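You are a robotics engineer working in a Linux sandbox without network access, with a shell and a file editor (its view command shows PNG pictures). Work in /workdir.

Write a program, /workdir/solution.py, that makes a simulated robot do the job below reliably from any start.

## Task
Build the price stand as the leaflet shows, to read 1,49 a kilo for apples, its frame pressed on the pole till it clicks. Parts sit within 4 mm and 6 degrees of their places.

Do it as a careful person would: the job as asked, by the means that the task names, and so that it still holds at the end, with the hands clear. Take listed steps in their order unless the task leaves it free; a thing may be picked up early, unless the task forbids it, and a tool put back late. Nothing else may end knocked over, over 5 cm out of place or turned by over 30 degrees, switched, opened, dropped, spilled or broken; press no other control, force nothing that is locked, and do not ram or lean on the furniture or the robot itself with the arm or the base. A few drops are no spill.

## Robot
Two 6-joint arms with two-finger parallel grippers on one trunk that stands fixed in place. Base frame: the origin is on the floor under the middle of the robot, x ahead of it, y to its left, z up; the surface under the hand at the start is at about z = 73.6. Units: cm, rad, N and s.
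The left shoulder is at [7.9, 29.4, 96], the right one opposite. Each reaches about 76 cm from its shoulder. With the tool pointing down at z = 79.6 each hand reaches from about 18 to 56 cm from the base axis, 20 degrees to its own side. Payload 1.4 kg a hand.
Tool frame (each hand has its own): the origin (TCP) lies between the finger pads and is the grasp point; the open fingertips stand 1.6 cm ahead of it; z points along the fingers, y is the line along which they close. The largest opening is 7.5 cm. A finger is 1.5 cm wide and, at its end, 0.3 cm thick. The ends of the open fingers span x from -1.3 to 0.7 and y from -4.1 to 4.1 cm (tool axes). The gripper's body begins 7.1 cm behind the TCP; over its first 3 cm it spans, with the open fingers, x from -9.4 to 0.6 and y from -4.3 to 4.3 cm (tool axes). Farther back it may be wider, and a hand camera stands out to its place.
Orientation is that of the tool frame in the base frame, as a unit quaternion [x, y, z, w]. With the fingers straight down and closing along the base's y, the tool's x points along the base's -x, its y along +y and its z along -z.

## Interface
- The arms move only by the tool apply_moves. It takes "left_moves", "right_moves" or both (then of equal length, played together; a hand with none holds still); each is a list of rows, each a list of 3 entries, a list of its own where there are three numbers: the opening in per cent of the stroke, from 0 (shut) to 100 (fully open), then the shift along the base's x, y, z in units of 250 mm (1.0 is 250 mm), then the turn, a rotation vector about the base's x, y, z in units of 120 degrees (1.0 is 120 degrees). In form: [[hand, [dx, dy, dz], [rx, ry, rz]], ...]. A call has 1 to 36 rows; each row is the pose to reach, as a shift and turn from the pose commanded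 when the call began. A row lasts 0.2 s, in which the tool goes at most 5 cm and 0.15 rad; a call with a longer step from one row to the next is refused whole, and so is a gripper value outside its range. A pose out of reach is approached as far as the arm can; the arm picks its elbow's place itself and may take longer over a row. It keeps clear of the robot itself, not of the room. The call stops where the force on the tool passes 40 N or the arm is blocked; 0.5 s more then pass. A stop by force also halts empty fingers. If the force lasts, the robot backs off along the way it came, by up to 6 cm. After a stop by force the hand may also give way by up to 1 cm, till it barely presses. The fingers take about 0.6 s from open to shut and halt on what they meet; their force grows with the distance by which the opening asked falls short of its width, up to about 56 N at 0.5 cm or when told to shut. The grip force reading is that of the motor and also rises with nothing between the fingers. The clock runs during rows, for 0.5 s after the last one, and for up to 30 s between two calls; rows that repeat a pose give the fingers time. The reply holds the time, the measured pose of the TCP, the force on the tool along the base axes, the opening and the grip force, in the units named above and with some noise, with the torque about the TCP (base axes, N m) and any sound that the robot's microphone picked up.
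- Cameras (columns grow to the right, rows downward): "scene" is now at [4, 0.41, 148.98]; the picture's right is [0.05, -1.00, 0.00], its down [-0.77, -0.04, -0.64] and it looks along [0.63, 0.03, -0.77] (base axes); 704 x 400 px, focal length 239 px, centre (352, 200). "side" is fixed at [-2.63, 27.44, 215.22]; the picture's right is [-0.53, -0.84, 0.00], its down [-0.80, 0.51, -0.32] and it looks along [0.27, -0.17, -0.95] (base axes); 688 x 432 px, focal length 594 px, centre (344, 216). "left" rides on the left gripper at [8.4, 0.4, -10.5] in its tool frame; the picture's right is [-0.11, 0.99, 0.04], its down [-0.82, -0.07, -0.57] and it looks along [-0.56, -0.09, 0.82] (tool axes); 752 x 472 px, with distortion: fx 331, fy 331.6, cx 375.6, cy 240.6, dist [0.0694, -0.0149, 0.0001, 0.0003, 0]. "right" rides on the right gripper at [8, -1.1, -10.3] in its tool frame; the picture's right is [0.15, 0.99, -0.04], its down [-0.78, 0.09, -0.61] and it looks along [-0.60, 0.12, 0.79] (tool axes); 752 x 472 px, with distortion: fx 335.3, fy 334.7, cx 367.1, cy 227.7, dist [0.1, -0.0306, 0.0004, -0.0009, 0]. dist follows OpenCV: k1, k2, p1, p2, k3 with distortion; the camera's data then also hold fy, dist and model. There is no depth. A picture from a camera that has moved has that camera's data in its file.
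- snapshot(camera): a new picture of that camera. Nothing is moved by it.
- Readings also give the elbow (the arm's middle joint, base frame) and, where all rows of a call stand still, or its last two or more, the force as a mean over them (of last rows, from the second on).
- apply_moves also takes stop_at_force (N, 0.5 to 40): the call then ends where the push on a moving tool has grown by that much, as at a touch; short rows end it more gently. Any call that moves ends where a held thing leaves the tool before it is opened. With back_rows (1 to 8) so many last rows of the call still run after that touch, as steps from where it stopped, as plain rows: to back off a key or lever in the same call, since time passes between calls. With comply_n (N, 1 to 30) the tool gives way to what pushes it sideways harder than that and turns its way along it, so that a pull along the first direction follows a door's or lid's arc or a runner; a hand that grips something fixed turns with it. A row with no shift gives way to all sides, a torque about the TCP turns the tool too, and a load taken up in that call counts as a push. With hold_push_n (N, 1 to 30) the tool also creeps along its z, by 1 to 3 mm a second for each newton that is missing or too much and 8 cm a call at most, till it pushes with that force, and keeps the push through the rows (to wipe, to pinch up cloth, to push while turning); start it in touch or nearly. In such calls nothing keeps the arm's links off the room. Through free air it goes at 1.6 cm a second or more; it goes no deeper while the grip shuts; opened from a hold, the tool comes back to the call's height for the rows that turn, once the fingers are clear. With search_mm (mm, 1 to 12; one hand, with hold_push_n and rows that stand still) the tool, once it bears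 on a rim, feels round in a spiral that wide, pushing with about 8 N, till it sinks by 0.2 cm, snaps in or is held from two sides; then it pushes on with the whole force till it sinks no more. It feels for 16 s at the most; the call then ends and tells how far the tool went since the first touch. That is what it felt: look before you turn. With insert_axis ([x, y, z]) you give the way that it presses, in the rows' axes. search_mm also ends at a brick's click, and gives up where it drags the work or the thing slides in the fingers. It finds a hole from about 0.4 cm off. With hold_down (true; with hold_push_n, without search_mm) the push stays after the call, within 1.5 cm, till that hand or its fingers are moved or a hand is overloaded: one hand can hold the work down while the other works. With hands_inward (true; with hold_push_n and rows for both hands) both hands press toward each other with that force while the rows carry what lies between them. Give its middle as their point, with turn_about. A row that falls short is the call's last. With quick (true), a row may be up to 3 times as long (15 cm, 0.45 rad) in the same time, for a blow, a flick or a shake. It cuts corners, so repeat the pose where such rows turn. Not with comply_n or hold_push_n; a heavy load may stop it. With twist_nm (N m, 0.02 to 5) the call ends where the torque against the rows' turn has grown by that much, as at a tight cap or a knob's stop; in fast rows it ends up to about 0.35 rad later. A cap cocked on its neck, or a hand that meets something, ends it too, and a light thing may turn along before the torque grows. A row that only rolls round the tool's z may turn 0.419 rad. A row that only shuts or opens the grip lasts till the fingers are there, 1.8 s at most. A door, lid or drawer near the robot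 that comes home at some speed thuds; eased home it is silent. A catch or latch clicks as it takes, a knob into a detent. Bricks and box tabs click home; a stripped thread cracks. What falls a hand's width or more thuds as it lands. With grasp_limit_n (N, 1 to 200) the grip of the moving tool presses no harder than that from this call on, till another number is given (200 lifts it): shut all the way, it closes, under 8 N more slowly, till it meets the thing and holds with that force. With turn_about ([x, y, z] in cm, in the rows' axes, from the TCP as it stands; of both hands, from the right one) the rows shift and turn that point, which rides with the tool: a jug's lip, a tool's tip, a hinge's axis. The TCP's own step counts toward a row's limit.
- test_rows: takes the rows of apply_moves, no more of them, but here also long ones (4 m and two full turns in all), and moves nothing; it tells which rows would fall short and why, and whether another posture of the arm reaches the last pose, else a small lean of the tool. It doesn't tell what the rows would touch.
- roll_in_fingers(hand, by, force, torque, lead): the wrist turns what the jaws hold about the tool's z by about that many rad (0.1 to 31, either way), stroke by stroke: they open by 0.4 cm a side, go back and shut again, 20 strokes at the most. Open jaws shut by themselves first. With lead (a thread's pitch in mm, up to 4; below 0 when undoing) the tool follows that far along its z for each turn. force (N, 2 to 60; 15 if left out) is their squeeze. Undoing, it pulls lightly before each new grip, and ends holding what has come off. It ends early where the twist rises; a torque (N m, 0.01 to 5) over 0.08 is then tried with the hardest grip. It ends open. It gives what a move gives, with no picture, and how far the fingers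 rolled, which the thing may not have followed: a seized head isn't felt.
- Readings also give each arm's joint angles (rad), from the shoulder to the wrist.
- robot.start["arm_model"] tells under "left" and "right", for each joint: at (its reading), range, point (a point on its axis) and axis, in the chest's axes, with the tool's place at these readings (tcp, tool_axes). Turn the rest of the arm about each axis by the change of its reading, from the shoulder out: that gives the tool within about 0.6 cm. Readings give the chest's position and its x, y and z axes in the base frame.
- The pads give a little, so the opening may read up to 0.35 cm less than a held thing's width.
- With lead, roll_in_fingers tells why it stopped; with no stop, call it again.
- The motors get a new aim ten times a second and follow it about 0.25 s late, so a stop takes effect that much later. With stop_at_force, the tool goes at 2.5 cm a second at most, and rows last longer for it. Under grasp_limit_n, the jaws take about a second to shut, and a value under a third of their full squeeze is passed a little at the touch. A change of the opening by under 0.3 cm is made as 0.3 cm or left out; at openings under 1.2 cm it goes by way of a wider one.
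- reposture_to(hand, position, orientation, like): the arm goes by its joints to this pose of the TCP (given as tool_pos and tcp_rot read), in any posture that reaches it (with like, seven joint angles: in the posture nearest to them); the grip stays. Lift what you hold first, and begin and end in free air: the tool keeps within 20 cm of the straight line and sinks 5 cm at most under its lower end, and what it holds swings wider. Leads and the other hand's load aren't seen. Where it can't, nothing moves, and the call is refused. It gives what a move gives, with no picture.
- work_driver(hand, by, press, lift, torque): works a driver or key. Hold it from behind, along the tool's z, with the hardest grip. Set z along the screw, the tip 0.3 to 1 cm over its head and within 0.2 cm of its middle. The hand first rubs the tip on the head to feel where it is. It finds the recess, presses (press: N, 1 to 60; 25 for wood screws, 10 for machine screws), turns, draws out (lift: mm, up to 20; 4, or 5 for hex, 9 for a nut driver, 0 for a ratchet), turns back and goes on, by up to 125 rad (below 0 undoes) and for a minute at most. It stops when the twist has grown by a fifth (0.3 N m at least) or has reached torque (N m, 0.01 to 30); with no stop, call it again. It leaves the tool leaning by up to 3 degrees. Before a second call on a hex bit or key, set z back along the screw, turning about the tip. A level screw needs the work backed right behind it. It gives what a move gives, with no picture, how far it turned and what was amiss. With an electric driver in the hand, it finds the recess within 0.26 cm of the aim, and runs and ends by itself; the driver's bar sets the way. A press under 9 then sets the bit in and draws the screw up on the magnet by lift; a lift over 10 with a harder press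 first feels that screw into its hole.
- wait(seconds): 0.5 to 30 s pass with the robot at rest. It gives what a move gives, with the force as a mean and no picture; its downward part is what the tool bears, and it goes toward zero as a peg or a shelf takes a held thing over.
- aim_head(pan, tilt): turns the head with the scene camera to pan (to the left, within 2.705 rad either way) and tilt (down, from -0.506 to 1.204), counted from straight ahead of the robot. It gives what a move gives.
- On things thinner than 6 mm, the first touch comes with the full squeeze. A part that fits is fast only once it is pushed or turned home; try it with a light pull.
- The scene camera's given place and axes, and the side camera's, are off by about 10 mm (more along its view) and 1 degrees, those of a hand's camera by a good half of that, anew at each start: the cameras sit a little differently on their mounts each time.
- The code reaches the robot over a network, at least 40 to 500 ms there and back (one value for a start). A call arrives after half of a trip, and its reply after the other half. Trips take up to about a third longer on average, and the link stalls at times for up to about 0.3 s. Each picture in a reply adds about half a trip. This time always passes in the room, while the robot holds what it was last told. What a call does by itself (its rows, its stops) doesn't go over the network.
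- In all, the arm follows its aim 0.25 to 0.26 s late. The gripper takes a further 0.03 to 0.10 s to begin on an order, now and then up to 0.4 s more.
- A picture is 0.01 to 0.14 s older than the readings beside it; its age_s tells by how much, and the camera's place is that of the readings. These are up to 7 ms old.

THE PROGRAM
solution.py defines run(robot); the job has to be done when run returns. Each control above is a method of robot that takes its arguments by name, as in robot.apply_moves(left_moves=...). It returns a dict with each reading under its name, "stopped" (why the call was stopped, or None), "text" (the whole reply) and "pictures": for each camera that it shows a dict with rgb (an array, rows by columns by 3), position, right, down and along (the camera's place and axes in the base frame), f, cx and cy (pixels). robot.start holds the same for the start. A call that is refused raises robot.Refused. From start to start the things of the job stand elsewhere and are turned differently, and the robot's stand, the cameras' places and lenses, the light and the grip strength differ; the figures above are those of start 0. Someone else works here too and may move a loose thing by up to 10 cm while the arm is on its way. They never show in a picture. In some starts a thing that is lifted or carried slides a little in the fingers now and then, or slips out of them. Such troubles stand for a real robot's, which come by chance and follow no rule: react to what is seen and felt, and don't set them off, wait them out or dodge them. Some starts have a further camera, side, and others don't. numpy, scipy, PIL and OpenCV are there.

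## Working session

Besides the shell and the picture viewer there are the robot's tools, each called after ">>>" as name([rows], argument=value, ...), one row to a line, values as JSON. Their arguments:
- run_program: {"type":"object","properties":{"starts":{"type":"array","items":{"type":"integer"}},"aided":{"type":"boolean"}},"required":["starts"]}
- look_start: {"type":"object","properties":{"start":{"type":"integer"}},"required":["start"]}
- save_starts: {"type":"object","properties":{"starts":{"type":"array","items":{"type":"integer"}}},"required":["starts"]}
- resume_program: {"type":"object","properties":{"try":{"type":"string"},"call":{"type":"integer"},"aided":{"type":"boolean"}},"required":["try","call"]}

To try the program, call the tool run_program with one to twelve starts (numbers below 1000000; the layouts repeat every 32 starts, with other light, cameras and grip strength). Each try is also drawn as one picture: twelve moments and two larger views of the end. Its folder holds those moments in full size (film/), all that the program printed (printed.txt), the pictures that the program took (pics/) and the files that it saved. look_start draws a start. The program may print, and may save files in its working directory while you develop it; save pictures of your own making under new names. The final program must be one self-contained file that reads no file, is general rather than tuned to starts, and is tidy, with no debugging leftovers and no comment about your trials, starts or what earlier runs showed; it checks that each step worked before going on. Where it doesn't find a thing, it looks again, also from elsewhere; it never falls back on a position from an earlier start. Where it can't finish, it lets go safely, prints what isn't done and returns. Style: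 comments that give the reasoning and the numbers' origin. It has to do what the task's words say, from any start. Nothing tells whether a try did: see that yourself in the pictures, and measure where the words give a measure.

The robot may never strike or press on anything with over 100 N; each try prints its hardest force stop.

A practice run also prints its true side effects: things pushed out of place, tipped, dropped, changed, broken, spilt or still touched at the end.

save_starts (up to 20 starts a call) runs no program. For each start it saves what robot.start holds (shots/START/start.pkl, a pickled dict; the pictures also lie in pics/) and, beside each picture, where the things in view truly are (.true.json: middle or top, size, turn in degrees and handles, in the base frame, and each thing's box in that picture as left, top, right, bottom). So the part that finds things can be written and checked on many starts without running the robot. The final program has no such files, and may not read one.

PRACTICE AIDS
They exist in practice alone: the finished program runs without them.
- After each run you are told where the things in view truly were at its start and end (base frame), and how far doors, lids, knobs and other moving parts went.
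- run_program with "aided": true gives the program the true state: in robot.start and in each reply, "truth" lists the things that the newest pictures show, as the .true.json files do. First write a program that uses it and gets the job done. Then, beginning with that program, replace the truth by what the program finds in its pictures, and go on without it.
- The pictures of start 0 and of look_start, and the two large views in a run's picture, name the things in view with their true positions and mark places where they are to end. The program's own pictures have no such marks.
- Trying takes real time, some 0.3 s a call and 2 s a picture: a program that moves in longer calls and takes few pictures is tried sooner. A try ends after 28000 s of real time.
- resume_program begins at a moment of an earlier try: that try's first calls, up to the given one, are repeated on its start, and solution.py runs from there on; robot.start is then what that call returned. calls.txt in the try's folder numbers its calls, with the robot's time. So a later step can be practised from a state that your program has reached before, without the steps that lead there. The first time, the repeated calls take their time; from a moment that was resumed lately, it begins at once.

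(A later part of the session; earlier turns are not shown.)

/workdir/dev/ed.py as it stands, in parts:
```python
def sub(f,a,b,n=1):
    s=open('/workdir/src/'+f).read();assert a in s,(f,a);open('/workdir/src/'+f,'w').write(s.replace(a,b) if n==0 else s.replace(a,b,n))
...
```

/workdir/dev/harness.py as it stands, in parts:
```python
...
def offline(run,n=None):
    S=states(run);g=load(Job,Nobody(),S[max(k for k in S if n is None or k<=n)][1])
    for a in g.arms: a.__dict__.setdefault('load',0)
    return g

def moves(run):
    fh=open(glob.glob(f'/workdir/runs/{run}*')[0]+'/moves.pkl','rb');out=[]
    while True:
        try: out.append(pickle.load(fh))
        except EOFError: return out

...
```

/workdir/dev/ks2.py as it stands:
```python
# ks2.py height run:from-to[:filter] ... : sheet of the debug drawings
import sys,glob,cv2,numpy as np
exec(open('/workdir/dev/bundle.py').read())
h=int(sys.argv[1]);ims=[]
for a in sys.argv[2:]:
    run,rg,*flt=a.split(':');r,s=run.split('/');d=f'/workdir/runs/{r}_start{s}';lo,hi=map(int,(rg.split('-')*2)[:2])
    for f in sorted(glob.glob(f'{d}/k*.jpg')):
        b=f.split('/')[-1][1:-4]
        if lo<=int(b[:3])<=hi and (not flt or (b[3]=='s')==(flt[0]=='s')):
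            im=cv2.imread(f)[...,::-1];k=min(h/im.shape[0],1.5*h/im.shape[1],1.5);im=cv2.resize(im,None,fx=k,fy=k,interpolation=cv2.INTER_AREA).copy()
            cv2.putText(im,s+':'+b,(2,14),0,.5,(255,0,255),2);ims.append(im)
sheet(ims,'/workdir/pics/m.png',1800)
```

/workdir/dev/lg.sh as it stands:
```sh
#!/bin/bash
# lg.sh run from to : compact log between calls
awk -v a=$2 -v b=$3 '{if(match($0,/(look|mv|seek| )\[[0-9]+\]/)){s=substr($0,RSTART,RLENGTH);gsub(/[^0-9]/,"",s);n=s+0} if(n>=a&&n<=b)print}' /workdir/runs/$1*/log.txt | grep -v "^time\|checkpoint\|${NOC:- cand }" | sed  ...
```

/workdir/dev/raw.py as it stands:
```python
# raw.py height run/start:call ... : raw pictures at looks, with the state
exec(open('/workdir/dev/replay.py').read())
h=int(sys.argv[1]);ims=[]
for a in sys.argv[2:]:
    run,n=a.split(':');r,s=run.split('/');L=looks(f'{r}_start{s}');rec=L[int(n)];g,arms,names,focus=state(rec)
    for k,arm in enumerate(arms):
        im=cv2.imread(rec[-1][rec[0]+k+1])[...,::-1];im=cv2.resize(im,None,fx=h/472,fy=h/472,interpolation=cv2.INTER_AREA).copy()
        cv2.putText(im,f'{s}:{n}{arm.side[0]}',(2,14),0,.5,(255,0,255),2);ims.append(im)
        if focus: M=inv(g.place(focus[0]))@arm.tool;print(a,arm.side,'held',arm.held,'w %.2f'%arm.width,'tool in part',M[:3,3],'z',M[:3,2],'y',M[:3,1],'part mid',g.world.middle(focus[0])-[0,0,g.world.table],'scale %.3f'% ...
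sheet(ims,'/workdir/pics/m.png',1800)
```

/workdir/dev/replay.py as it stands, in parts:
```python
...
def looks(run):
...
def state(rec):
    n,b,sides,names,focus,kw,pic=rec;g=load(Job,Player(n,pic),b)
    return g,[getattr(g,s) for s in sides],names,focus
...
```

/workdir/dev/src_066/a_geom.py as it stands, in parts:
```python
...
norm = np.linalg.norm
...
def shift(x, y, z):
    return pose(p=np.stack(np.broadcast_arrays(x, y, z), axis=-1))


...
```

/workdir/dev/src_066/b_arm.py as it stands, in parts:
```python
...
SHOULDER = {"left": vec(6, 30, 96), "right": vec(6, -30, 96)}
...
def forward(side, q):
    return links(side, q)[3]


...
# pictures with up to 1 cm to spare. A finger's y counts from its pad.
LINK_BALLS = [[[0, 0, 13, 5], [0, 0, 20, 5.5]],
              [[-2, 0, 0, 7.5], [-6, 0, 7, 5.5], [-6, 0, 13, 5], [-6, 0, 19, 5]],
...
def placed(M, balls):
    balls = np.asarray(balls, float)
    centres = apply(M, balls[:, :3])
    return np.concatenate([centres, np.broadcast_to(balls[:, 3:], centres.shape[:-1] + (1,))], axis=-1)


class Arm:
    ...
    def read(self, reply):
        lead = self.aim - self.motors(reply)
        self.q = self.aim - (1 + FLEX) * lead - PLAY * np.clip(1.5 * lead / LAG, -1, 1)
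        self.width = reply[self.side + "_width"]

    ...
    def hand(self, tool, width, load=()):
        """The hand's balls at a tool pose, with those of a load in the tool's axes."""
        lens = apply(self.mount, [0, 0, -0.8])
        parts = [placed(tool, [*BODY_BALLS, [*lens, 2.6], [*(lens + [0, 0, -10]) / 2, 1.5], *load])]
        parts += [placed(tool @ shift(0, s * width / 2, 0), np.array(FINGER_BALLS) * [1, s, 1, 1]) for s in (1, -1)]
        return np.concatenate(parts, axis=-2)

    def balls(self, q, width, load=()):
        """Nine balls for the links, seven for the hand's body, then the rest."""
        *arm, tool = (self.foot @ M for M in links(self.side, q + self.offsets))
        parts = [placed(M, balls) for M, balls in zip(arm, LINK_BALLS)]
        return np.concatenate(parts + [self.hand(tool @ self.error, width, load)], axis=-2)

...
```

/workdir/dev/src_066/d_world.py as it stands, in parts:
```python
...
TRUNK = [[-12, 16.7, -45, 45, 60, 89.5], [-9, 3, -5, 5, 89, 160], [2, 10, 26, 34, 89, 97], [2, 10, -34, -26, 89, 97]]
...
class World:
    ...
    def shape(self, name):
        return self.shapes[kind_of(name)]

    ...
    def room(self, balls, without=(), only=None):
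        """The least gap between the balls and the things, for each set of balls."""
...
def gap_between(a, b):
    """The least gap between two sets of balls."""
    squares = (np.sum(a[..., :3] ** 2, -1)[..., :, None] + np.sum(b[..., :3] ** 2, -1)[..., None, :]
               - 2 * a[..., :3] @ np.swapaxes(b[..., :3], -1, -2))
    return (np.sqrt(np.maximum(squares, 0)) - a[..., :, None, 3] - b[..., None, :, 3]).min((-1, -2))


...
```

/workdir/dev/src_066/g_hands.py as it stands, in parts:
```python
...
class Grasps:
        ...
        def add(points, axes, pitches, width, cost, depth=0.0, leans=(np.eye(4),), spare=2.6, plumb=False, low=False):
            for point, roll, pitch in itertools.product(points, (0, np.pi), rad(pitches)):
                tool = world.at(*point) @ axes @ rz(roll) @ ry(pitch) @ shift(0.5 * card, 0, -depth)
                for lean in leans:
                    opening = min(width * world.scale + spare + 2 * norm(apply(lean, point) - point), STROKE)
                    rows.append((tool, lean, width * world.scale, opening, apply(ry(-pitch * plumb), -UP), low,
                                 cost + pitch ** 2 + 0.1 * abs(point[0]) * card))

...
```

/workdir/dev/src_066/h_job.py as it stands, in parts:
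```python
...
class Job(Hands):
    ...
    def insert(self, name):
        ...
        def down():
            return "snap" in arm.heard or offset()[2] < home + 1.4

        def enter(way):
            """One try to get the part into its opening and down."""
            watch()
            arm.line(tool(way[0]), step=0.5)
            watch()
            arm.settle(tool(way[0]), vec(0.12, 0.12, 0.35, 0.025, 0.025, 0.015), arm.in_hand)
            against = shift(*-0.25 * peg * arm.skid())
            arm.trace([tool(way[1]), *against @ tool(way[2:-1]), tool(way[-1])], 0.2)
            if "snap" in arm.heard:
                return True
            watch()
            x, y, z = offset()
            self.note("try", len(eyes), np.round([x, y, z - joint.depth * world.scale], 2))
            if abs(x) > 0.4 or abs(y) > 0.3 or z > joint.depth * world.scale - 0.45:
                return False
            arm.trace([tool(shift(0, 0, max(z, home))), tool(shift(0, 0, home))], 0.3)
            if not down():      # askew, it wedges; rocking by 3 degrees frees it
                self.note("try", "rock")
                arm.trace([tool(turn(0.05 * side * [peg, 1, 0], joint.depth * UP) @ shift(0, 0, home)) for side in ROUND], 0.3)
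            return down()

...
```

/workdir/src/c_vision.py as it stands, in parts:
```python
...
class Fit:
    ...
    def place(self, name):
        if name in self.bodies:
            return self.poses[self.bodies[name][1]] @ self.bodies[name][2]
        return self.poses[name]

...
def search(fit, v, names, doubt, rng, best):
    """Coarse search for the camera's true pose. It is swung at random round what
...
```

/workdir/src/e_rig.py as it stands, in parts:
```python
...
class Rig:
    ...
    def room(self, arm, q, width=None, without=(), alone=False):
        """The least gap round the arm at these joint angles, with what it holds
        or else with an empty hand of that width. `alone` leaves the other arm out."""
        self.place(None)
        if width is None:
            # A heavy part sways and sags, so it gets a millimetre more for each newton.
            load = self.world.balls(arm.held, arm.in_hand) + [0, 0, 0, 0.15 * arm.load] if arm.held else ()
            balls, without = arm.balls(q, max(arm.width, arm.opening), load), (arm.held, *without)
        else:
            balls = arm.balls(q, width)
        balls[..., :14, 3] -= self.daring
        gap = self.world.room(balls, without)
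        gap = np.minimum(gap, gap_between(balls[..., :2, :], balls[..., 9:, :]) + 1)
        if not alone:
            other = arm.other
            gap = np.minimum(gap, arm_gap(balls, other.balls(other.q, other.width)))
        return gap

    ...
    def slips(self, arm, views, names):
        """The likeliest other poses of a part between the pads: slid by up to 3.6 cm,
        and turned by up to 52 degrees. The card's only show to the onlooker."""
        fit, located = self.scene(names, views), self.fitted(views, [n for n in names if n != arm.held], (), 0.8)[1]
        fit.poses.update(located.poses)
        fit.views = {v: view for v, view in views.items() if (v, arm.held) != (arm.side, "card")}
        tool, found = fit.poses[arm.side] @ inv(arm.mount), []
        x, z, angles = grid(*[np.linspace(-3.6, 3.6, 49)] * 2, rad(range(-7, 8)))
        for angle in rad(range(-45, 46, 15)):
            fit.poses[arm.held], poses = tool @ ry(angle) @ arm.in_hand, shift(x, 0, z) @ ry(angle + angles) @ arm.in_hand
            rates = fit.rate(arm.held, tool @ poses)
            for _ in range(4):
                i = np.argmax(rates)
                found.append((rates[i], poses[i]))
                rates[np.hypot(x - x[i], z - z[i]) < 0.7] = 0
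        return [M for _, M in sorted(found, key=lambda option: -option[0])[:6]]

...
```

```bash
cd /workdir && dev/lg.sh 066_start512 270 294 330 | grep -v "^ mv.*settle"; python3 dev/raw.py 472 066/512:299; cp pics/m.png /tmp/m1.png;  python3 dev/ks2.py 520 066/512:299; python3 -c "
import cv2,numpy as np
a=cv2.imread('/tmp/m1.png');b=cv2.imread('/workdir/pics/m.png');w=max(a.shape[1],b.shape[1])
cv2.imwrite('/workdir/pics/m.png',np.vstack([np.pad(x,((0,0),(0,w-x.shape[1]),(0,0))) for x in (a,b)]))"
```

```text
 mv[270] l trace 5.5 miss [-0.0 -0.1 0.0] F [0.0, -0.9, -2.9]
 look[271] l S[0.6] card:0.6 board:0.8 dl[0.0 -0.0 0.0 -0.4 0.0 0.1] d_card[-0.1 0.0 -0.0 0.4 0.6 0.2]
 mv[272] l travel 37.0 miss [0.0 -0.1 0.1] F [0.4, 0.4, -1.0]
 mv[273] r travel 36.3 miss [-0.0 -0.0 0.0] F [0.7, -0.5, -1.4]
 look[275] l+r S[0.6, 0.6] foot:0.78/0.0 pole:0.41/0.0 frame:0.60/0.0 nine:0.49/0.0 one:0.59/0.0 kilo:0.59/0.0 four:0.54/0.0 card:0.80/0.7 dl[0.4 0.1 0.2 -0.0 0.3 0.0] dr[-0.0 0.0 0.1 0.5 0.2 0.1] d_card[-0.4 0.1 -0.4 0.1 0.9 -0.1] d_frame[0.1 -0.0 0. -0.2 -0.2 -0.4]
off [-1.1 0.2 9.1 0.1 5.3 0.5]
 mv[276] l trace 2.2 miss [0.1 -0.1 0.0] F [1.9, -3.4, 1.1]
 look[278] l+r S[0.6] foot:0.78/0.0 pole:0.39/0.0 frame:0.63/0.2 nine:0.56/0.0 one:0.51/0.0 kilo:0.59/0.0 four:0.60/0.0 card:0.81/0.8 dl[0.0 0.0 0.0 -0.1 -0.0 0.3] dr[-0. -0. -0.0 -0. 0.0 -0.0] d_card[-0.0 0.1 -0.0 0.2 -0.2 -0.2] d_frame[0.0 -0.0 -0.0 -0.1 -0.2 0.0]
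off [-0.6 0.2 6.8 0.3 4.6 -0.1]
 mv[284] l trace 4.5 miss [-0.0 0.0 0.3] F [-0.5, -0.4, 2.5]
 look[286] l+r S[0.6] foot:0.77/0.0 pole:0.52/0.0 frame:0.65/0.1 nine:0.63/0.0 one:0.61/0.0 kilo:0.72/0.0 four:0.67/0.0 card:0.75/0.8 dl[0.1 0.0 0.1 -0.0 -0.0 0.1] dr[0. -0. -0.0 0.0 0.1 -0.0] d_card[-0.1 0.1 -0.2 0.1 -0.1 0.] d_frame[0.1 -0.1 0.0 -0.2 0.8 0.2]
off [-0.3 0.3 1.9 0.3 -1.4 0.]
try 2 [-0.3 0.3 -2.4]
 mv[287] l trace 6.0 miss [0.1 -0.0 0.2] F [-2.7, 2.5, -3.0]
 look[289] l+r S[0.6] foot:0.78/0.0 pole:0.46/0.0 frame:0.62/0.0 nine:0.42/0.0 one:0.58/0.0 kilo:0.52/0.0 four:0.52/0.0 card:0.83/0.6 dl[-0.0 0.0 -0.0 -0.0 0.1 -0.4] dr[-0. 0. -0.0 0.0 -0.0 0.0] d_card[-0.1 -0.0 0.1 -0.2 0.7 0.2] d_frame[-0.1 0.0 -0.0 0.1 -0.9 -0.3]
off [-0.0 0.2 8.2 -0.0 -0.6 0.4]
 mv[290] l trace 2.0 miss [0.1 -0.0 0.3] F [-3.1, 3.7, -2.1]
 look[292] l+r S[0.6] foot:0.78/0.0 pole:0.44/0.0 frame:0.63/0.0 nine:0.54/0.0 one:0.47/0.0 kilo:0.60/0.0 four:0.59/0.0 card:0.85/0.8 dl[-0.0 -0.0 0.0 -0.0 -0.0 0.1] dr[-0.0 0. -0.0 -0.0 -0.0 -0.0] d_card[0.1 0.0 -0.0 0.2 -0.1 -0.1] d_frame[-0.0 0.0 0. 0.0 0.1 0.1]
off [-0.3 0.1 7.0 0.1 3.8 -0.1]
066/512:299 left held card w 0.30 tool in part [6.93 0.   9.76] z [ 0.51 -0.   -0.86] y [-0.  1. -0.] part mid [29.58  3.66 17.97] scale 0.947 mount [-0.03  0.15 -0.02 -0.35  0.16  0.75]
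066/512:299 right held None w 1.50 tool in part [ 14.71 -14.32  21.94] z [-0.37  0.45 -0.81] y [-0.8  -0.59  0.04] part mid [29.58  3.66 17.97] scale 0.947 mount [-0.03 -0.23  0.23 -0.5   0.15 -0.59]
```

View /workdir/pics/m.png

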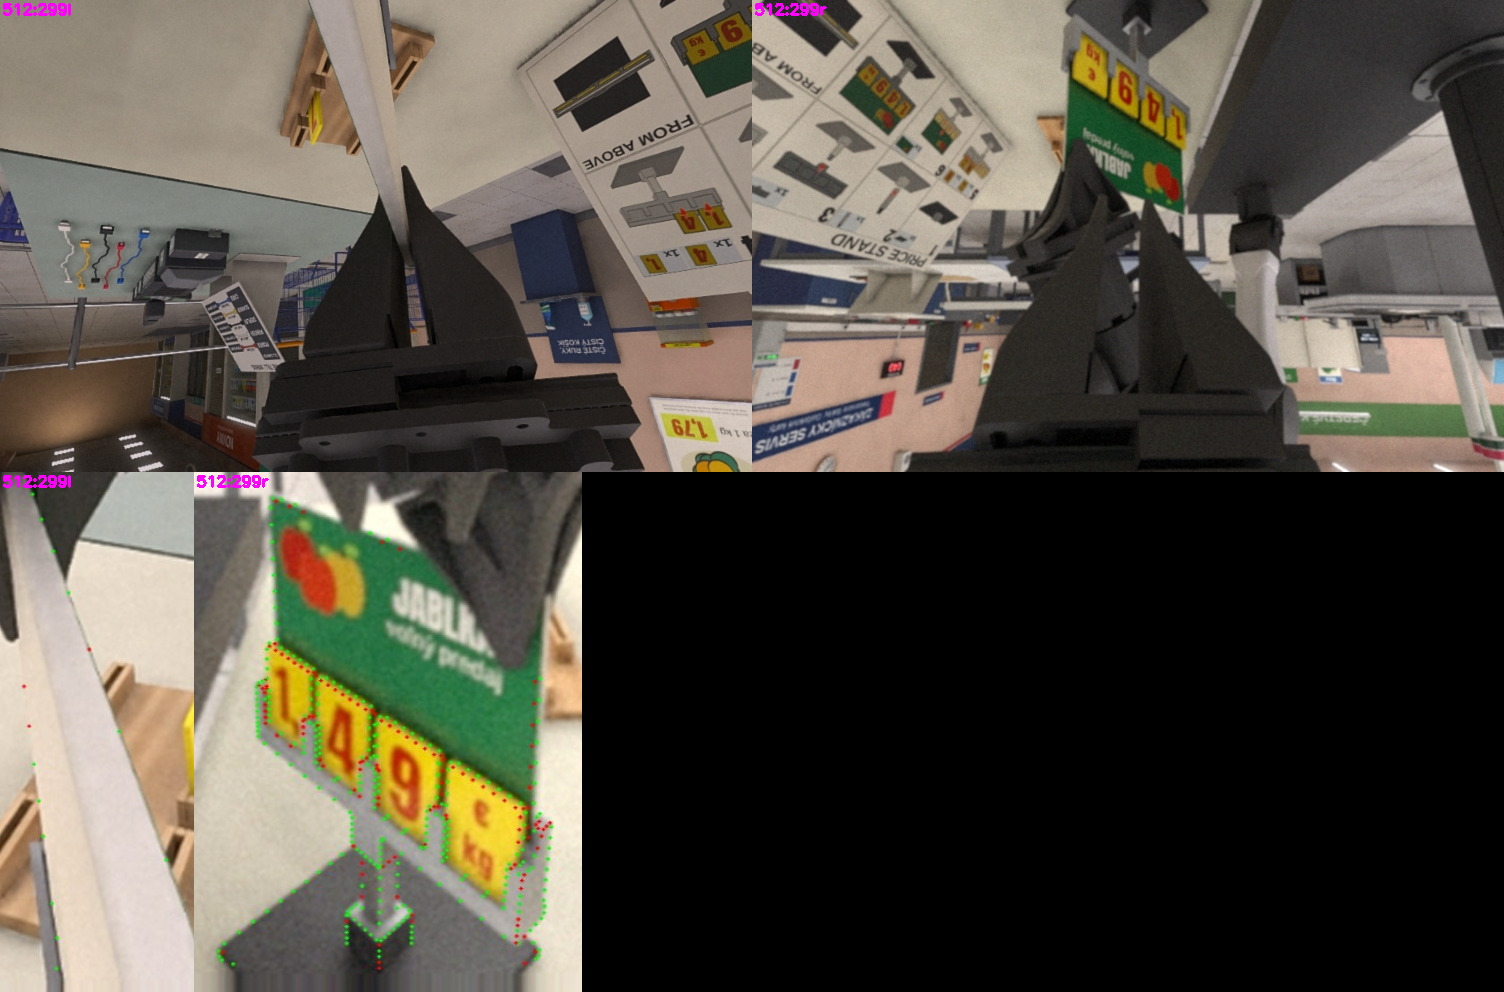

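```bash
cd /workdir && sed -n 1,110p src/d_world.py; for k in card tile; do echo $k; for d in runs/0{44,46,49,51,66}_*; do awk -v k=$k '/^=====/{c=($2==k)} c&&/^try [12] \[/{gsub(/[][]/," "); if($5<-0.45&&($3>0.22||$3<-0.22||$4>0.15||$4<-0.15))printf "%s(%s %s %s) ", substr(FILENAME,15,3),$3,$4,$5}' $d/log.txt; done; echo; done
```

```text
# ---------------------------------------------------------------- the things
# Boxes (x0, x1, y0, y1, z0, z1, rounding), measured by fitting them to close
# pictures. All parts share one scale, which is found at each start. A part's
# origin is the middle of its bottom; its front looks along -y.

def block(x, y, z0, z1, rounding=0.03, at=(0, 0)):
    return [[at[0] - x, at[0] + x, at[1] - y, at[1] + y, z0, z1, rounding]]


def ring(outer, inner, z0, z1, at=(0, 0)):
    (X, Y), (x, y) = outer, inner
    return [b for s in (-1, 1) for b in block((X - x) / 2, Y, z0, z1, at=(at[0] + s * (X + x) / 2, at[1]))
            + block(x, (Y - y) / 2, z0, z1, at=(at[0], at[1] + s * (Y + y) / 2))]


def frame_boxes():
    """Socket, floor, back wall, middle wall, front lip, then the posts."""
    boxes = [[-9.45, 9.45, *b] for b in ([-1.08, 1.1, 2, 2.75], [0.65, 0.94, 2.75, 7.4],
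                                         [-0.26, 0.16, 2.75, 6.63], [-1.08, -0.77, 2.75, 3.3])]
    for x in (-4.6, 0, 4.6):
        boxes += [[x - 0.245, x + 0.245, -0.77, -0.26, 2.75, 5.82], [x - 0.55, x + 0.55, -1.08, -0.77, 3.3, 5.82]]
    for s in (-1, 1):
        boxes += [[*sorted([s * 9.45, s * inner]), *b] for inner, b in (
            (9.05, [0.16, 0.65, 2.75, 7.4]), (9.0, [-0.77, -0.26, 2.75, 5.82]), (8.65, [-1.08, -0.77, 3.3, 5.82]))]
    return ring((1.09, 1.09), (0.535, 0.535), 0, 2) + [b + [0.04] for b in boxes]


SLOTS = [(x, y) for y in (-4, 4) for x in (-7.2, 0, 7.2)]
POLE_HOLDER, CARD_HOLDER, PEG = (11.3, 0), (-3, 4.25), (-3, -3.57)
PLATES = ("foot", "board", "rack")
BOXES = {
    "foot": block(6.5, 6.5, 0, 0.8, 0.37) + ring((1.297, 1.297), (0.735, 0.735), 0.8, 3.19),
    "pole": block(0.7, 0.7, 0, 7, 0.05) + block(0.5, 0.5, 7, 8.6, 0.1),
    "frame": frame_boxes(),
    "tile": block(2, 0.2, 0, 5.8),
    "card": block(9, 0.2, 0, 12.5),
    "board": block(13.5, 6, 0, 1, 0.17) + ring((9.75, 0.78), (9.25, 0.3), 1, 3.35, CARD_HOLDER)
    + ring((1.6, 1.6), (0.85, 0.85), 1, 3, POLE_HOLDER) + block(0.5, 0.5, 1, 2.6, at=PEG),
    "rack": block(10.5, 6, 0, 1, 0.18) + [b for at in SLOTS for b in ring((2.65, 0.77), (2.18, 0.32), 1, 2.8, at)],
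    "leaflet": block(21, 0.2, 0, 28) + [[-20.1, 20.1, -0.25, 0, z - 0.05, z + 0.05, 0] for z in (0.9, 12.9, 25)]
    + [[x - 0.05, x + 0.05, -0.25, 0, 0.9, 25, 0] for x in np.linspace(-20.1, 20.1, 5)],     # its printed lines
}
# Fewer and fuller boxes, for keeping clear.
HULLS = {
    **BOXES,
    "foot": BOXES["foot"][:1] + block(1.3, 1.3, 0.8, 3.2),
    "frame": block(1.09, 1.09, 0, 2) + block(9.45, 1.09, 2, 5.82) + block(9.45, 0.6, 5.82, 7.4, at=(0, 0.34)),
    "board": BOXES["board"][:1] + BOXES["board"][-1:] + block(9.75, 0.78, 1, 3.35, at=CARD_HOLDER)
    + block(1.6, 1.6, 1, 3, at=POLE_HOLDER),
    "rack": BOXES["rack"][:1] + [b for at in SLOTS for b in block(2.65, 0.77, 1, 2.8, at=at)],
    "leaflet": block(21.5, 7, 0, 28.5, at=(0, 6.3)),
}
# The robot's own platform, the mast of its head and the feet of its arms.
TRUNK = [[-12, 16.7, -45, 45, 60, 89.5], [-9, 3, -5, 5, 89, 160], [2, 10, 26, 34, 89, 97], [2, 10, -34, -26, 89, 97]]


class Joint:
    """Where a part belongs: its seat on its parent, that deep under the rim.

    The fits have half a millimetre of play, less than the arms can hit. So a part
    finds the opening by touch, on a `way` of x, y, height over the rim, share of
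    the tilt about its corner, and yaw. The way overshoots by some millimetres,
    which the soft arm takes up."""

    def __init__(self, parent, seat, depth, way, corner=0, tilt=(0, 0)):
        self.parent, self.seat, self.depth = parent, seat, depth
        self.way, self.corner, self.tilt = way, vec(corner, 0, 0), vec(*tilt, 0)

    def poses(self, scale):
        """The way as poses in the seat's axes."""
        return [shift(x, y, z + self.depth * scale) @ turn(share * self.tilt + yaw * UP, scale * self.corner)
                for x, y, z, share, yaw in self.way]


def pocket(x):
    """A tile comes tilted and off to one side, slides down along the middle wall
    till its low corner is in, is drawn sideways against the post and set upright."""
    return Joint("frame", (x, -0.515, 2.75), 3.07, corner=-2, tilt=(0.04, -0.2), way=[
        (0.75, -0.3, 1.3, 1, -0.04), (0.75, -0.3, -0.15, 1, -0.04), (0.75, 0.6, -0.25, 1, -0.04),
        (0.6, 0.6, -0.65, 1, -0.04), (-0.7, 0.6, -0.7, 1, -0.04), (-0.7, 0.6, -0.65, 0.65, 0.04),
        (-0.4, 0.4, -1.2, 0, 0.02), (0, 0.1, -1.6, 0, 0)])


# A square peg rubs round on the rim, ever wider and harder, till it drops in.
SPIRAL = [(0, 0, 0.6, 0, 0), (0, 0, -0.25, 0, 0),
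          *[(r * np.cos(15 * np.pi * r), r * np.sin(15 * np.pi * r), -0.1 - r, 0, 0) for r in np.linspace(0.2, 0.6, 19)],
          (0, 0, -0.7, 0, 0), (0, 0, -1.2, 0, 0)]
# In the leaflet's order.
JOINTS = {
    "foot": Joint("table", (0, 0, 0), 0, [(0, 0, 1.5, 0, 0)]),
    "pole": Joint("foot", (0, 0, 0.8), 2.39, SPIRAL),
    "frame": Joint("pole", (0, 0, 7), 1.6, SPIRAL),
    "tile one": pocket(-6.9), "tile four": pocket(-2.3), "tile nine": pocket(2.3), "tile kilo": pocket(6.9),
    # The card comes up against the tiles' backs, then slides down along the back wall.
    "card": Joint("frame", (0, 0.405, 2.75), 4.65, corner=9, tilt=(0, 0.085), way=[
        (-0.8, 0.15, 1.8, 1, 0), (-0.8, 0.15, -0.2, 1, 0), (-0.8, -0.8, -0.3, 1, 0), (-0.8, -0.8, -0.9, 1, 0),
        (-0.8, 0.6, -0.95, 1, 0), (-0.8, 0.6, -1.4, 1, 0), (0.7, 0.5, -1.45, 1, 0), (0.5, 0.7, -1.7, 0, -0.02),
        (-0.4, 0.7, -1.9, 0, 0.02), (0, 0.2, -2.5, 0, 0)]),
}


def kind_of(name):
    return name.split()[0]


def lying(M):
    return M[2, 2] < 0.9


class World:
card
390(-0.31 0.12 -2.5) 391(0.33 0.05 -2.19) 421(-0.32 0.36 -2.24) 469(0.02 -0.18 -2.21) 474(0.28 0.04 -2.47) 476(1.05 -0.17 -1.04) 512(-0.38 0.35 -2.47) 512(-0.42 0.37 -2.52) 512(-0.42 0.36 -2.4) 512(-0.42 0.35 -2.46) 512(-0.4 0.4 -2.6) 512(-0.36 0.33 -2.65) 512(0.92 0.05 -1.3) 512(-0.35 0.31 -2.64) 512(-0.33 0.27 -2.55) 524(0.77 -0.27 -1.14) 543(0.22 0.73 -2.19) 
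tile
```

```bash
cd /workdir && cat > /tmp/s2.py <<'E'
exec(open('/workdir/dev/replay.py').read())
import re
for run in ['066_start529','046_start424','033_start7','033_start8']:
    d=glob.glob(f'/workdir/runs/{run}')[0];g=offline(run);M=moves(run);seen=set()
    for l in open(d+'/log.txt'):
        m=re.search(r'\[(\d+)\] apply_moves: NOTE.*?(left|right) hand.*meet the robot.*short by ([\d.]+)',l)
        if not m: continue
        n=int(m[1]);mv=next((x for x in M if x[0]>=n),None)
        if mv is None or mv[0]>n+4: continue
        a=getattr(g,m[2]);path=mv[3];b=a.balls(path,0.5)
        gaps=[]
        for box in map(np.array,TRUNK):
            beyond=np.abs(b[...,:3]-(box[0::2]+box[1::2])/2)-(box[1::2]-box[0::2])/2;gaps.append(norm(np.maximum(beyond,0),axis=-1)-b[...,3])
        gaps=np.array(gaps);k=np.unravel_index(gaps.argmin(),gaps.shape)
        own=gap_between(b[:,:2],b[:,9:]);j=own.argmin()
        key=tuple(np.round(path[k[1]],1))
        if key in seen: continue
        seen.add(key)
        print(run,n,m[3],'trunk gap %.1f box %d ball %d'%(gaps.min(),k[0],k[2]),b[k[1],k[2]],'own %.1f'%own.min(),'q',path[k[1]],'tcp',forward(a.side,path[k[1]])[:3,3])
E
python3 /tmp/s2.py | sed -E 's/ +/ /g'; ls runs/066_start529/film | head -20
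```

```text
066_start529 157 0.6 trunk gap 1.7 box 3 ball 14 [ 10.04 -30.94 101.31 2.6 ] own 2.0 q [-0.07 -0.73 2.4 1.04 -0.01 0.06] tcp [ 21.49 -30.73 95.54]
066_start529 198 0.6 trunk gap 1.7 box 3 ball 14 [ 9.91 -30.99 101.3 2.6 ] own 2.3 q [-0.07 -0.73 2.4 1.04 -0.01 0.05] tcp [ 21.34 -30.59 95.48]
066_start529 360 0.3 trunk gap 1.5 box 3 ball 14 [ 13.32 -30.21 99.47 2.6 ] own 5.5 q [-0.01 -0.57 2.42 0.87 0.01 0.12] tcp [ 24.72 -29.93 93.53]
066_start529 494 0.6 trunk gap 2.4 box 3 ball 14 [ 9.04 -29.45 102.02 2.6 ] own 1.3 q [ 0.17 -0.86 2.37 1.07 0.13 0.21] tcp [ 21.11 -28.7 97.96]
066_start529 499 0.4 trunk gap -0.4 box 3 ball 14 [ 8.72 -29.26 99.24 2.6 ] own 2.1 q [ 0.23 -0.91 2.49 1. 0.18 0.24] tcp [ 20.86 -28.46 95.36]
066_start529 606 0.4 trunk gap 0.7 box 3 ball 14 [ 12.32 -29.5 99.41 2.6 ] own 4.8 q [ 0.16 -0.74 2.45 0.87 0.15 0.17] tcp [ 24.48 -28.76 95.5 ]
046_start424 132 0.7 trunk gap 6.9 box 3 ball 0 [ 7.16 -29.87 108.89 5. ] own 2.4 q [ 0.17 -0.04 1.95 1.44 0.8 0.59] tcp [ 25.71 -37.09 100.41]
046_start424 171 0.7 trunk gap 4.6 box 0 ball 11 [ 23.27 -29.19 93.61 3.2 ] own 4.7 q [ 0.4 0.41 2.38 1.16 1.1 -0.33] tcp [ 24.84 -38.91 92.86]
046_start424 201 1.3 trunk gap 0.7 box 0 ball 13 [18.09 3.9 93.1 3.2 ] own 20.7 q [ 1.22 0.52 1.74 0.9 0.32 -1.46] tcp [27.65 1.33 86.22]
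00_0s.png
01_76s.png
02_128s.png
03_195s.png
04_283s.png
05_403s.png
06_585s.png
07_766s.png
08_1010s.png
09_1181s.png
10_1350s.png
11_1529s.png
```

```bash
cd /workdir && python3 - <<'E'
exec(open('/workdir/dev/ed.py').read())
sub('e_rig.py','''        gap = np.minimum(gap, gap_between(balls[..., :2, :], balls[..., 9:, :]) + 1)
''','''        for upper_arm in (balls[..., :2, :], placed(shift(*SHOULDER[arm.side]), SHOULDER_BALL)):
            gap = np.minimum(gap, gap_between(upper_arm, balls[..., 9:, :]) + 1)
''')
sub('b_arm.py','LINK_BALLS = [[[0, 0, 13, 5]','SHOULDER_BALL = [[2, 0, 0, 5.8]]\nLINK_BALLS = [[[0, 0, 13, 5]')
sub('h_job.py','''        def enter(way):
            """One try to get the part into its opening and down."""''','''        def enter(way, limit):
            """One try to get the part into its opening and down. Beside its opening
            it would be 0.7 cm off or more; the cameras may err by `limit`."""''')
sub('h_job.py','if abs(x) > 0.4 or abs(y) > 0.3 or','if abs(x) > limit + 0.15 or abs(y) > limit or')
sub('h_job.py','''        for _ in range(4):
            if enter(shift(*bias) @ way):''','''        for limit in (0.33, 0.4, 0.45, 0.5):
            if enter(shift(*bias) @ way, limit):''')
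E
dev/lg.sh 066_start529 533 556 250; python3 dev/raw.py 330 066/529:541 066/529:552 | cut -c1-150
```

```text
 mv[533] r grip 0.0 miss [-0.0 0.0 0.] F [0.8, -0.7, 0.9] w2.82
 mv[535] r trace 5.0 miss [0.0 0.1 -0.0] F [3.2, 2.3, 0.5]
 look[536] l S[0.7] card:0.8 dl[0. 0. -0. -0. 0. 0.] d_card[-0. -0.0 0.0 0. 0.1 0.2]
 mv[537] l travel 14.6 miss [-0.0 -0.1 0.0] F [-1.3, 0.0, -3.5]
 look[538] l S[0.7] card:0.8 dl[0. -0. 0. 0. 0. -0.] d_card[-0.1 0.0 0.1 0.0 0.5 -0.0]
 [539] apply_moves: NOTE ['the right forearm leant on something, up to 11 N']
 mv[539] r travel 20.2 miss [-1.1 0.1 0.0] F [-3.8, 0.3, 3.0]
 look[541] r+l S[0.58, 0.4] card:0.59/0.5 dr[0.0 0.5 0.0 -1.2 -0.0 0.4] dl[-0.0 0.5 -0.0 -1.0 -0.1 -0.5] d_card[-0.6 -0.8 0.5 -0.5 3.1 1.0]
 mv[542] r trace 3.2 miss [-1.2 -0.3 -0.8] F [-4.2, -1.9, 2.6]
 look[544] r+l S[0.6] card:0.44/0.8 dr[0.1 -0.0 0.0 0.0 -0.1 -0.1] dl[-0.0 -0.0 -0.0 0.0 -0.1 0.0] d_card[-2.1 -0.0 1.8 -0.0 10.7 0.5]
 mv[545] r settle 2.8 miss [-0.7 0.4 -1.6] F [-2.1, -1.8, -5.3] w3.10
 mv[546] r settle 1.7 miss [-0.7 0.2 -0.9] F [-5.9, -2.1, -4.5] w3.08
 mv[547] r settle 1.3 miss [-0.7 0.2 -0.9] F [-4.0, 3.4, -1.8] w3.08
 mv[548] r settle 1.2 miss [-0.7 0.1 -0.9] F [-2.7, -0.2, -1.5] w3.08
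 mv[549] r settle 1.2 miss [-0.7 0.1 -0.8] F [-2.1, 0.8, -2.9] w3.08
 mv[550] r trace 3.6 miss [-1.0 -0.4 -0.2] F [-7.2, -0.9, 3.1]
 look[552] r+l S[0.31, 0.4] card:0.45/0.7 dr[0. 0. 0. 0. 0. 0.] dl[0. 0. 0. 0. 0. 0.] d_card[0. 0. 0. 0. 0. 0.]
Trouble with the card: the card can't be seen where expected
===== card
 mv[554] r trace 5.0 miss [-0.2 0.4 -0.9] F [0.9, 1.8, -4.2]
 mv[556] r travel 52.4 miss [0.1 -0.6 0.0] F [-1.0, 3.2, -2.4]
066/529:541 right held None w 3.10 tool in part [-4.51  0.63 15.42] z [ 0.74  0.03 -0.68] y [-0.01  1.    0.02] part mid [36.22 -0.67 39.26] scale 1.0
066/529:541 left held card w 0.33 tool in part [ 7.85 -0.   10.33] z [-0.69  0.   -0.72] y [-0. -1.  0.] part mid [36.22 -0.67 39.26] scale 1.007 moun
066/529:552 right held None w 3.08 tool in part [-0.86  0.87 10.79] z [ 0.71  0.04 -0.71] y [-0.03  1.    0.02] part mid [35.14 -2.08 41.36] scale 1.0
066/529:552 left held card w 0.33 tool in part [ 8.38  0.   10.21] z [-0.5   0.01 -0.86] y [-0.01 -1.   -0.  ] part mid [35.14 -2.08 41.36] scale 1.00
```

View /workdir/pics/m.png

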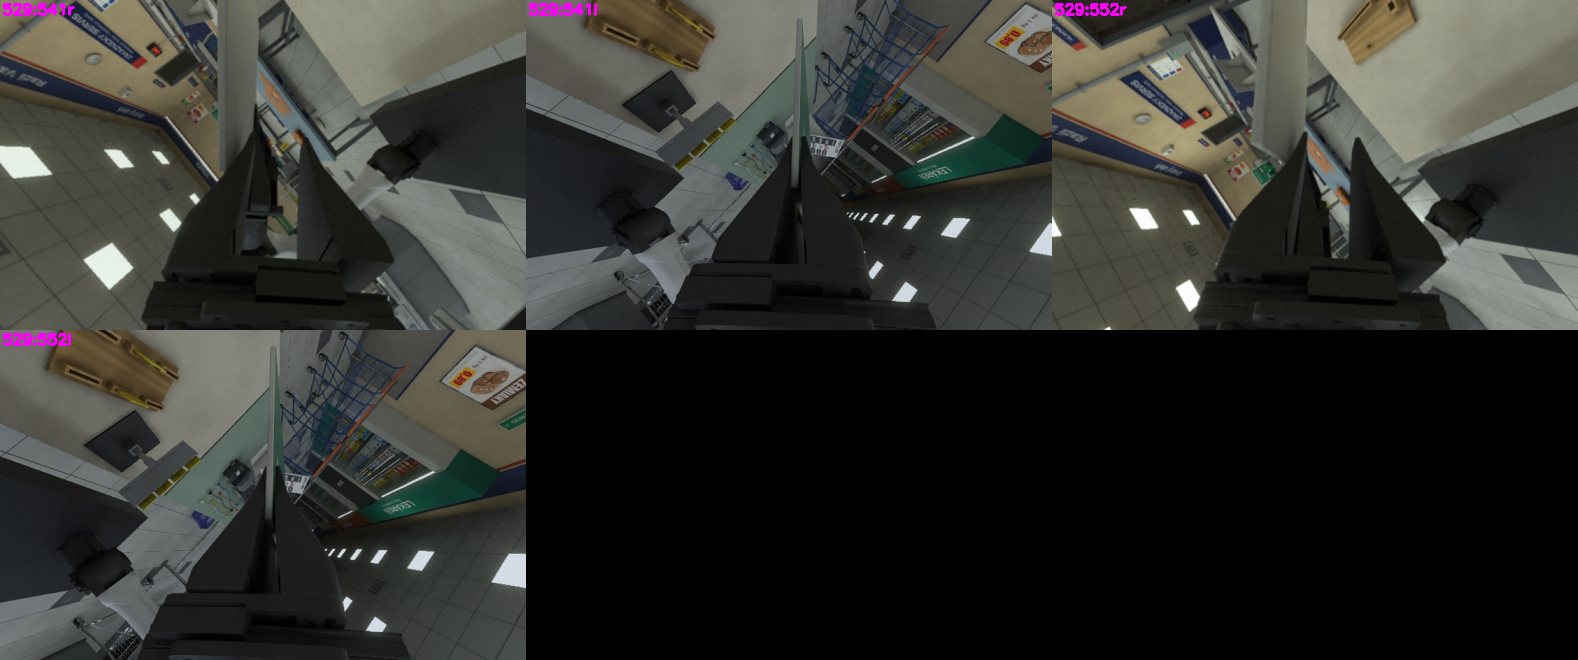

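```bash
cd /workdir && grep -l "leant" runs/*/log.txt | tr '\n' ' '; cat > /tmp/s3.py <<'E'
exec(open('/workdir/dev/replay.py').read())
# self gaps of all free moves in several runs: camera/body balls against forearm and wrist balls
rows=[]
for d in sorted(sum((glob.glob(f'/workdir/runs/{r}_*') for r in ('044','046','049','051','066')),[])):
    run=d.split('/')[-1];g=offline(run)
    for n,side,q0,path,q,aim,lag,held in moves(run):
        a=getattr(g,side);b=a.balls(q,1);c=a.balls(path[-1],1)
        f=lambda b:(norm(b[2:7,None,:3]-b[None,9:16,:3],axis=-1)-b[2:7,None,3]-b[None,9:16,3])
        G=f(c);k=np.unravel_index(G.argmin(),G.shape)
        rows.append((G.min(),f(b).min(),run,n,side,k[0]+2,k[1]+9,path[-1],1000*(q-path[-1])))
seen=set()
for r in sorted(rows,key=lambda r:r[0]):
    key=(r[2],r[4],r[5],r[6],r[3]//40)
    if key in seen: continue
    seen.add(key)
    if len(seen)<26: print('%.1f %.1f'%r[:2],*r[2:8],r[8].astype(int))
print()
for r in rows:
    if r[2]=='066_start529' and 539<=r[3]<=550 and r[4]=='right' or r[2]=='046_start424' and r[3] in (134,173): print('%.1f %.1f'%r[:2],*r[2:8],r[8].astype(int))
E
python3 /tmp/s3.py | sed -E 's/ +/ /g'
```

```text
runs/040_start177/log.txt runs/066_start529/log.txt -1.7 -1.4 044_start394 314 right 6 9 [1.44 0.37 1.52 1.21 1.5 1.42] [ 19 -39 66 -100 -72 -174]
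-1.7 -1.7 044_start394 329 right 6 9 [ 1.38 0.14 2.02 -0.53 1.55 -0.04] [ -3 17 -2 -34 1 -4]
-1.5 -1.5 044_start403 103 left 6 9 [-0.22 0.71 1.96 0.36 1.41 -1.28] [ -4 2 14 -52 -1 -42]
-1.4 -1.4 066_start543 217 left 6 9 [-0.35 0.59 1.97 0.33 1.41 -1.96] [ 1 -5 5 -20 -5 -8]
-1.3 -1.3 066_start513 283 left 6 9 [-0.05 0.77 1.88 1.08 1.39 -0.61] [ 0 8 0 -11 0 10]
-1.3 -1.3 066_start543 184 left 6 9 [-0.25 0.62 1.93 0.91 1.41 -1.39] [ 2 3 -5 15 -1 20]
-1.3 -1.3 046_start433 108 left 6 9 [-1.43 0.43 1.95 -0.13 -1.33 1.34] [ 1 0 5 -12 7 2]
-1.3 -1.3 044_start391 331 right 6 9 [ 0.38 0.48 1.79 1.19 -1.41 -1.86] [ -1 3 6 -14 -3 9]
-1.3 -1.3 049_start479 225 left 6 9 [-0.35 0.88 1.42 1.03 1.38 -1.05] [-1 -3 1 -4 -2 0]
-1.3 -1.3 046_start433 245 left 6 9 [ 0.14 0.84 1.55 1.16 1.33 -0.85] [-1 7 -5 -2 2 9]
-1.3 -1.2 066_start512 206 left 6 9 [ 0.13 0.53 2.35 0.98 1.41 -1.02] [ 4 10 -5 5 -5 13]
-1.3 -1.2 046_start417 178 left 6 9 [-0.26 0.53 2.21 0.45 1.33 -1.11] [ 1 -5 5 -9 -4 -5]
-1.3 -1.3 051_start500 179 left 6 9 [-0.54 0.8 1.69 1.13 1.38 -1.63] [ -1 -7 15 -42 -1 -33]
-1.2 -1.2 046_start433 278 right 6 9 [ 0.08 0.96 1.37 0.95 -1.36 1.91] [ -3 -7 6 -27 7 3]
-1.2 -1.2 046_start419 128 left 6 9 [-0.25 0.47 2.32 0.43 1.34 -1.12] [ 2 2 -2 9 -8 3]
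-1.2 -1.2 044_start391 319 right 6 9 [ 0.51 0.16 2.06 0.19 -1.4 -0.81] [ -5 -2 0 14 -1 -14]
-1.2 -1.2 044_start401 266 left 6 9 [ 0.12 0.14 2.31 -1.07 1.37 -1.81] [ 2 2 -4 25 1 5]
-1.2 -1.2 049_start479 161 left 6 9 [-0.29 0.82 1.69 1.11 1.36 -0.76] [ 0 -1 5 -5 -4 0]
-1.2 -1.2 051_start511 128 left 6 9 [-0.31 0.69 1.94 0.24 1.35 -1.49] [ 0 -4 13 -44 -6 -40]
-1.2 -1.2 046_start417 241 left 6 9 [-0.38 0.66 2.02 -0.02 1.31 -1.65] [ 3 1 -1 6 0 5]
-1.2 -1.2 051_start488 246 left 6 9 [-0.13 0.74 1.98 1.24 1.33 -1.29] [4 2 0 8 0 8]
-1.2 -1.2 066_start513 214 left 6 9 [ 0.27 0.65 2.39 1.07 1.33 -0.66] [ 0 4 8 -6 2 0]
-1.2 -1.2 051_start497 84 left 6 9 [ 0.19 0.49 2.47 -0.3 1.35 -1.82] [ 0 2 5 9 -3 9]
-1.2 -1.2 046_start433 312 right 6 9 [ 0.03 1.21 0.88 1.39 -1.35 1.7 ] [ -3 6 -13 12 3 2]
-1.2 -1.2 049_start459 148 left 6 9 [ 0.06 0.38 2.54 0.51 1.37 -0.89] [ 1 10 17 -30 0 -14]

1.1 1.1 066_start529 539 right 6 9 [ 0.85 -0.48 1.8 0.63 -0.16 -1.07] [ 5 -10 -11 36 -41 9]
1.2 1.2 066_start529 542 right 6 9 [ 0.9 -0.37 1.71 0.63 -0.05 -1.07] [ 12 -17 3 56 -14 10]
1.0 1.1 066_start529 545 right 6 9 [ 1.1 -0.28 1.51 0.84 0.28 -0.99] [ 10 6 19 28 -31 7]
1.1 1.1 066_start529 546 right 6 9 [ 1.09 -0.25 1.48 0.87 0.27 -0.98] [17 3 6 30 -9 8]
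1.1 1.1 066_start529 547 right 6 9 [ 1.08 -0.25 1.49 0.86 0.26 -0.98] [ 10 3 0 36 -26 10]
1.0 1.1 066_start529 548 right 6 9 [ 1.09 -0.25 1.49 0.86 0.28 -0.97] [ -2 0 -1 39 -54 5]
1.0 1.1 066_start529 549 right 6 9 [ 1.09 -0.25 1.49 0.86 0.27 -0.97] [ 0 0 -1 39 -50 5]
1.1 1.1 066_start529 550 right 6 9 [ 1.05 -0.19 1.54 0.75 0.24 -1. ] [ 15 -11 -9 54 -6 10]
```

```bash
cd /workdir; grep -n "SHOULDER_BALL\|for limit" src/*.py | cut -c1-120; grep -A1 "leant" runs/040_start177/log.txt | cut -c1-200; sed -n 212,235p src/d_world.py; cat > /tmp/s4.py <<'E'
exec(open('/workdir/dev/replay.py').read())
L=looks('066_start529')
for n in (538,541,544,552):
    g,arms,_,_=state(L[n]);g.place(None);r,l=g.right,g.left;a,b=r.balls(r.q,r.width),l.balls(l.q,l.width)
    G=norm(a[:,None,:3]-b[None,:,:3],axis=-1)-a[:,None,3]-b[None,:,3];k=np.unravel_index(G.argmin(),G.shape)
    print(n,'arm gap %.1f'%G.min(),k,'card gap %.1f'%g.world.room(a,only=['card']),'room %.1f'%g.room(r,r.q),r.q,'lag',r.lag[:,3:5].ravel());print(a[:10,:3].round(0).tolist())
E
python3 /tmp/s4.py | sed -E 's/ +/ /g; s/np.int64//g'; sed -n '537,552p' runs/066_start529/calls.txt | cut -c1-160
```

```text
src/b_arm.py:78:SHOULDER_BALL = [[2, 0, 0, 5.8]]
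src/e_rig.py:61:        for upper_arm in (balls[..., :2, :], placed(shift(*SHOULDER[arm.side]), SHOULDER_BALL)):
src/h_job.py:159:        for limit in (0.33, 0.4, 0.45, 0.5):
   [68] apply_moves: NOTE ['the left forearm leant on something, up to 33 N', 'stops so far: 1', 'stopped in row 28 (left hand): the arm was blocked; the commanded pose is now the measured one']
   [69] reposture_to: NOTE ['stops so far: 1']
--
   [75] apply_moves: NOTE ['the left forearm leant on something, up to 11 N', 'stops so far: 2', 'stopped in row 28 (left hand): the arm was blocked (forearm on something outside); the commanded pose 
   [76] reposture_to: NOTE ['stops so far: 2']
--
   [90] apply_moves: NOTE ['the left forearm leant on something, up to 8 N', 'stops so far: 2']
   mv[90] l travel 52.2 miss [ 8.39 -0.61 -6.65] q [   17  -122   146 -1372    21    31] F [5.2, 2.5, 15.3]
def gap_between(a, b):
    """The least gap between two sets of balls."""
    squares = (np.sum(a[..., :3] ** 2, -1)[..., :, None] + np.sum(b[..., :3] ** 2, -1)[..., None, :]
               - 2 * a[..., :3] @ np.swapaxes(b[..., :3], -1, -2))
    return (np.sqrt(np.maximum(squares, 0)) - a[..., :, None, 3] - b[..., None, :, 3]).min((-1, -2))


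def arm_gap(a, b):
    """The room between two arms' balls. The robot itself halts when links or
    hand bodies come within 4 cm of each other."""
    return np.minimum(gap_between(a, b), gap_between(a[..., :16, :], b[..., :16, :]) - 3.5)


def find_route(start, goal, room, rng):
    """Corners of a way in joint space on which `room` stays at 2 cm, or near the
    ends at what it is there. Corners are drawn round the two ends and between
    them, mostly with the shoulder drawn back, which lifts the hand."""
    reach = vec(40, 40, 35, 25, 20, 12)     # cm that a rad of each joint moves the hand
    ends = np.minimum(room(np.array([start, goal])) - 0.25, 2)

    def length(a, b):
        return norm((b - a) * reach, axis=-1)

    def free(a, b):
538 arm gap 10.3 ((56), (39)) card gap -0.3 room -0.3 [ 0.54 -0.13 2.32 -0.27 -0.6 -1.21] lag [-0.02 -0.02 0.02 0.02]
[[8.0, -30.0, 109.0], [7.0, -30.0, 116.0], [7.0, -30.0, 124.0], [14.0, -26.0, 123.0], [18.0, -24.0, 119.0], [22.0, -21.0, 116.0], [26.0, -19.0, 113.0], [32.0, -15.0, 110.0], [34.0, -15.0, 114.0], [33.0, -12.0, 109.0]]
541 arm gap 7.9 ((48), (34)) card gap 1.6 room 1.6 [ 0.85 -0.49 1.79 0.67 -0.2 -1.06] lag [-0.02 -0.02 0.02 0.03]
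[[5.0, -33.0, 108.0], [2.0, -36.0, 114.0], [0.0, -38.0, 121.0], [4.0, -34.0, 127.0], [8.0, -30.0, 129.0], [12.0, -25.0, 130.0], [15.0, -21.0, 131.0], [20.0, -16.0, 128.0], [21.0, -15.0, 132.0], [21.0, -14.0, 127.0]]
544 arm gap 5.8 ((52), (34)) card gap -0.3 room -0.3 [ 0.91 -0.39 1.72 0.69 -0.06 -1.06] lag [-0.02 -0.02 0.02 0.03]
[[5.0, -33.0, 108.0], [4.0, -35.0, 114.0], [2.0, -37.0, 122.0], [6.0, -32.0, 128.0], [9.0, -28.0, 129.0], [13.0, -23.0, 131.0], [16.0, -19.0, 132.0], [20.0, -14.0, 128.0], [21.0, -12.0, 132.0], [22.0, -11.0, 126.0]]
552 arm gap 2.1 ((56), (34)) card gap 0.2 room -0.1 [ 1.07 -0.2 1.53 0.81 0.23 -0.99] lag [-0.04 -0.02 0.02 0.04]
[[7.0, -31.0, 109.0], [6.0, -32.0, 116.0], [5.0, -34.0, 124.0], [8.0, -28.0, 129.0], [11.0, -23.0, 131.0], [14.0, -18.0, 132.0], [17.0, -14.0, 133.0], [20.0, -8.0, 129.0], [21.0, -6.0, 133.0], [22.0, -6.0, 127.0]]
537 1297.4 s apply_moves
538 1297.7 s snapshot
539 1305.6 s apply_moves
540 1305.9 s snapshot
541 1306.5 s snapshot
542 1311.4 s apply_moves
543 1311.8 s snapshot
544 1312.3 s snapshot
545 1314.4 s apply_moves
546 1315.8 s apply_moves
547 1317.3 s apply_moves
548 1318.8 s apply_moves
549 1320.2 s apply_moves
550 1322.6 s apply_moves
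551 1322.9 s snapshot
552 1323.4 s snapshot
```

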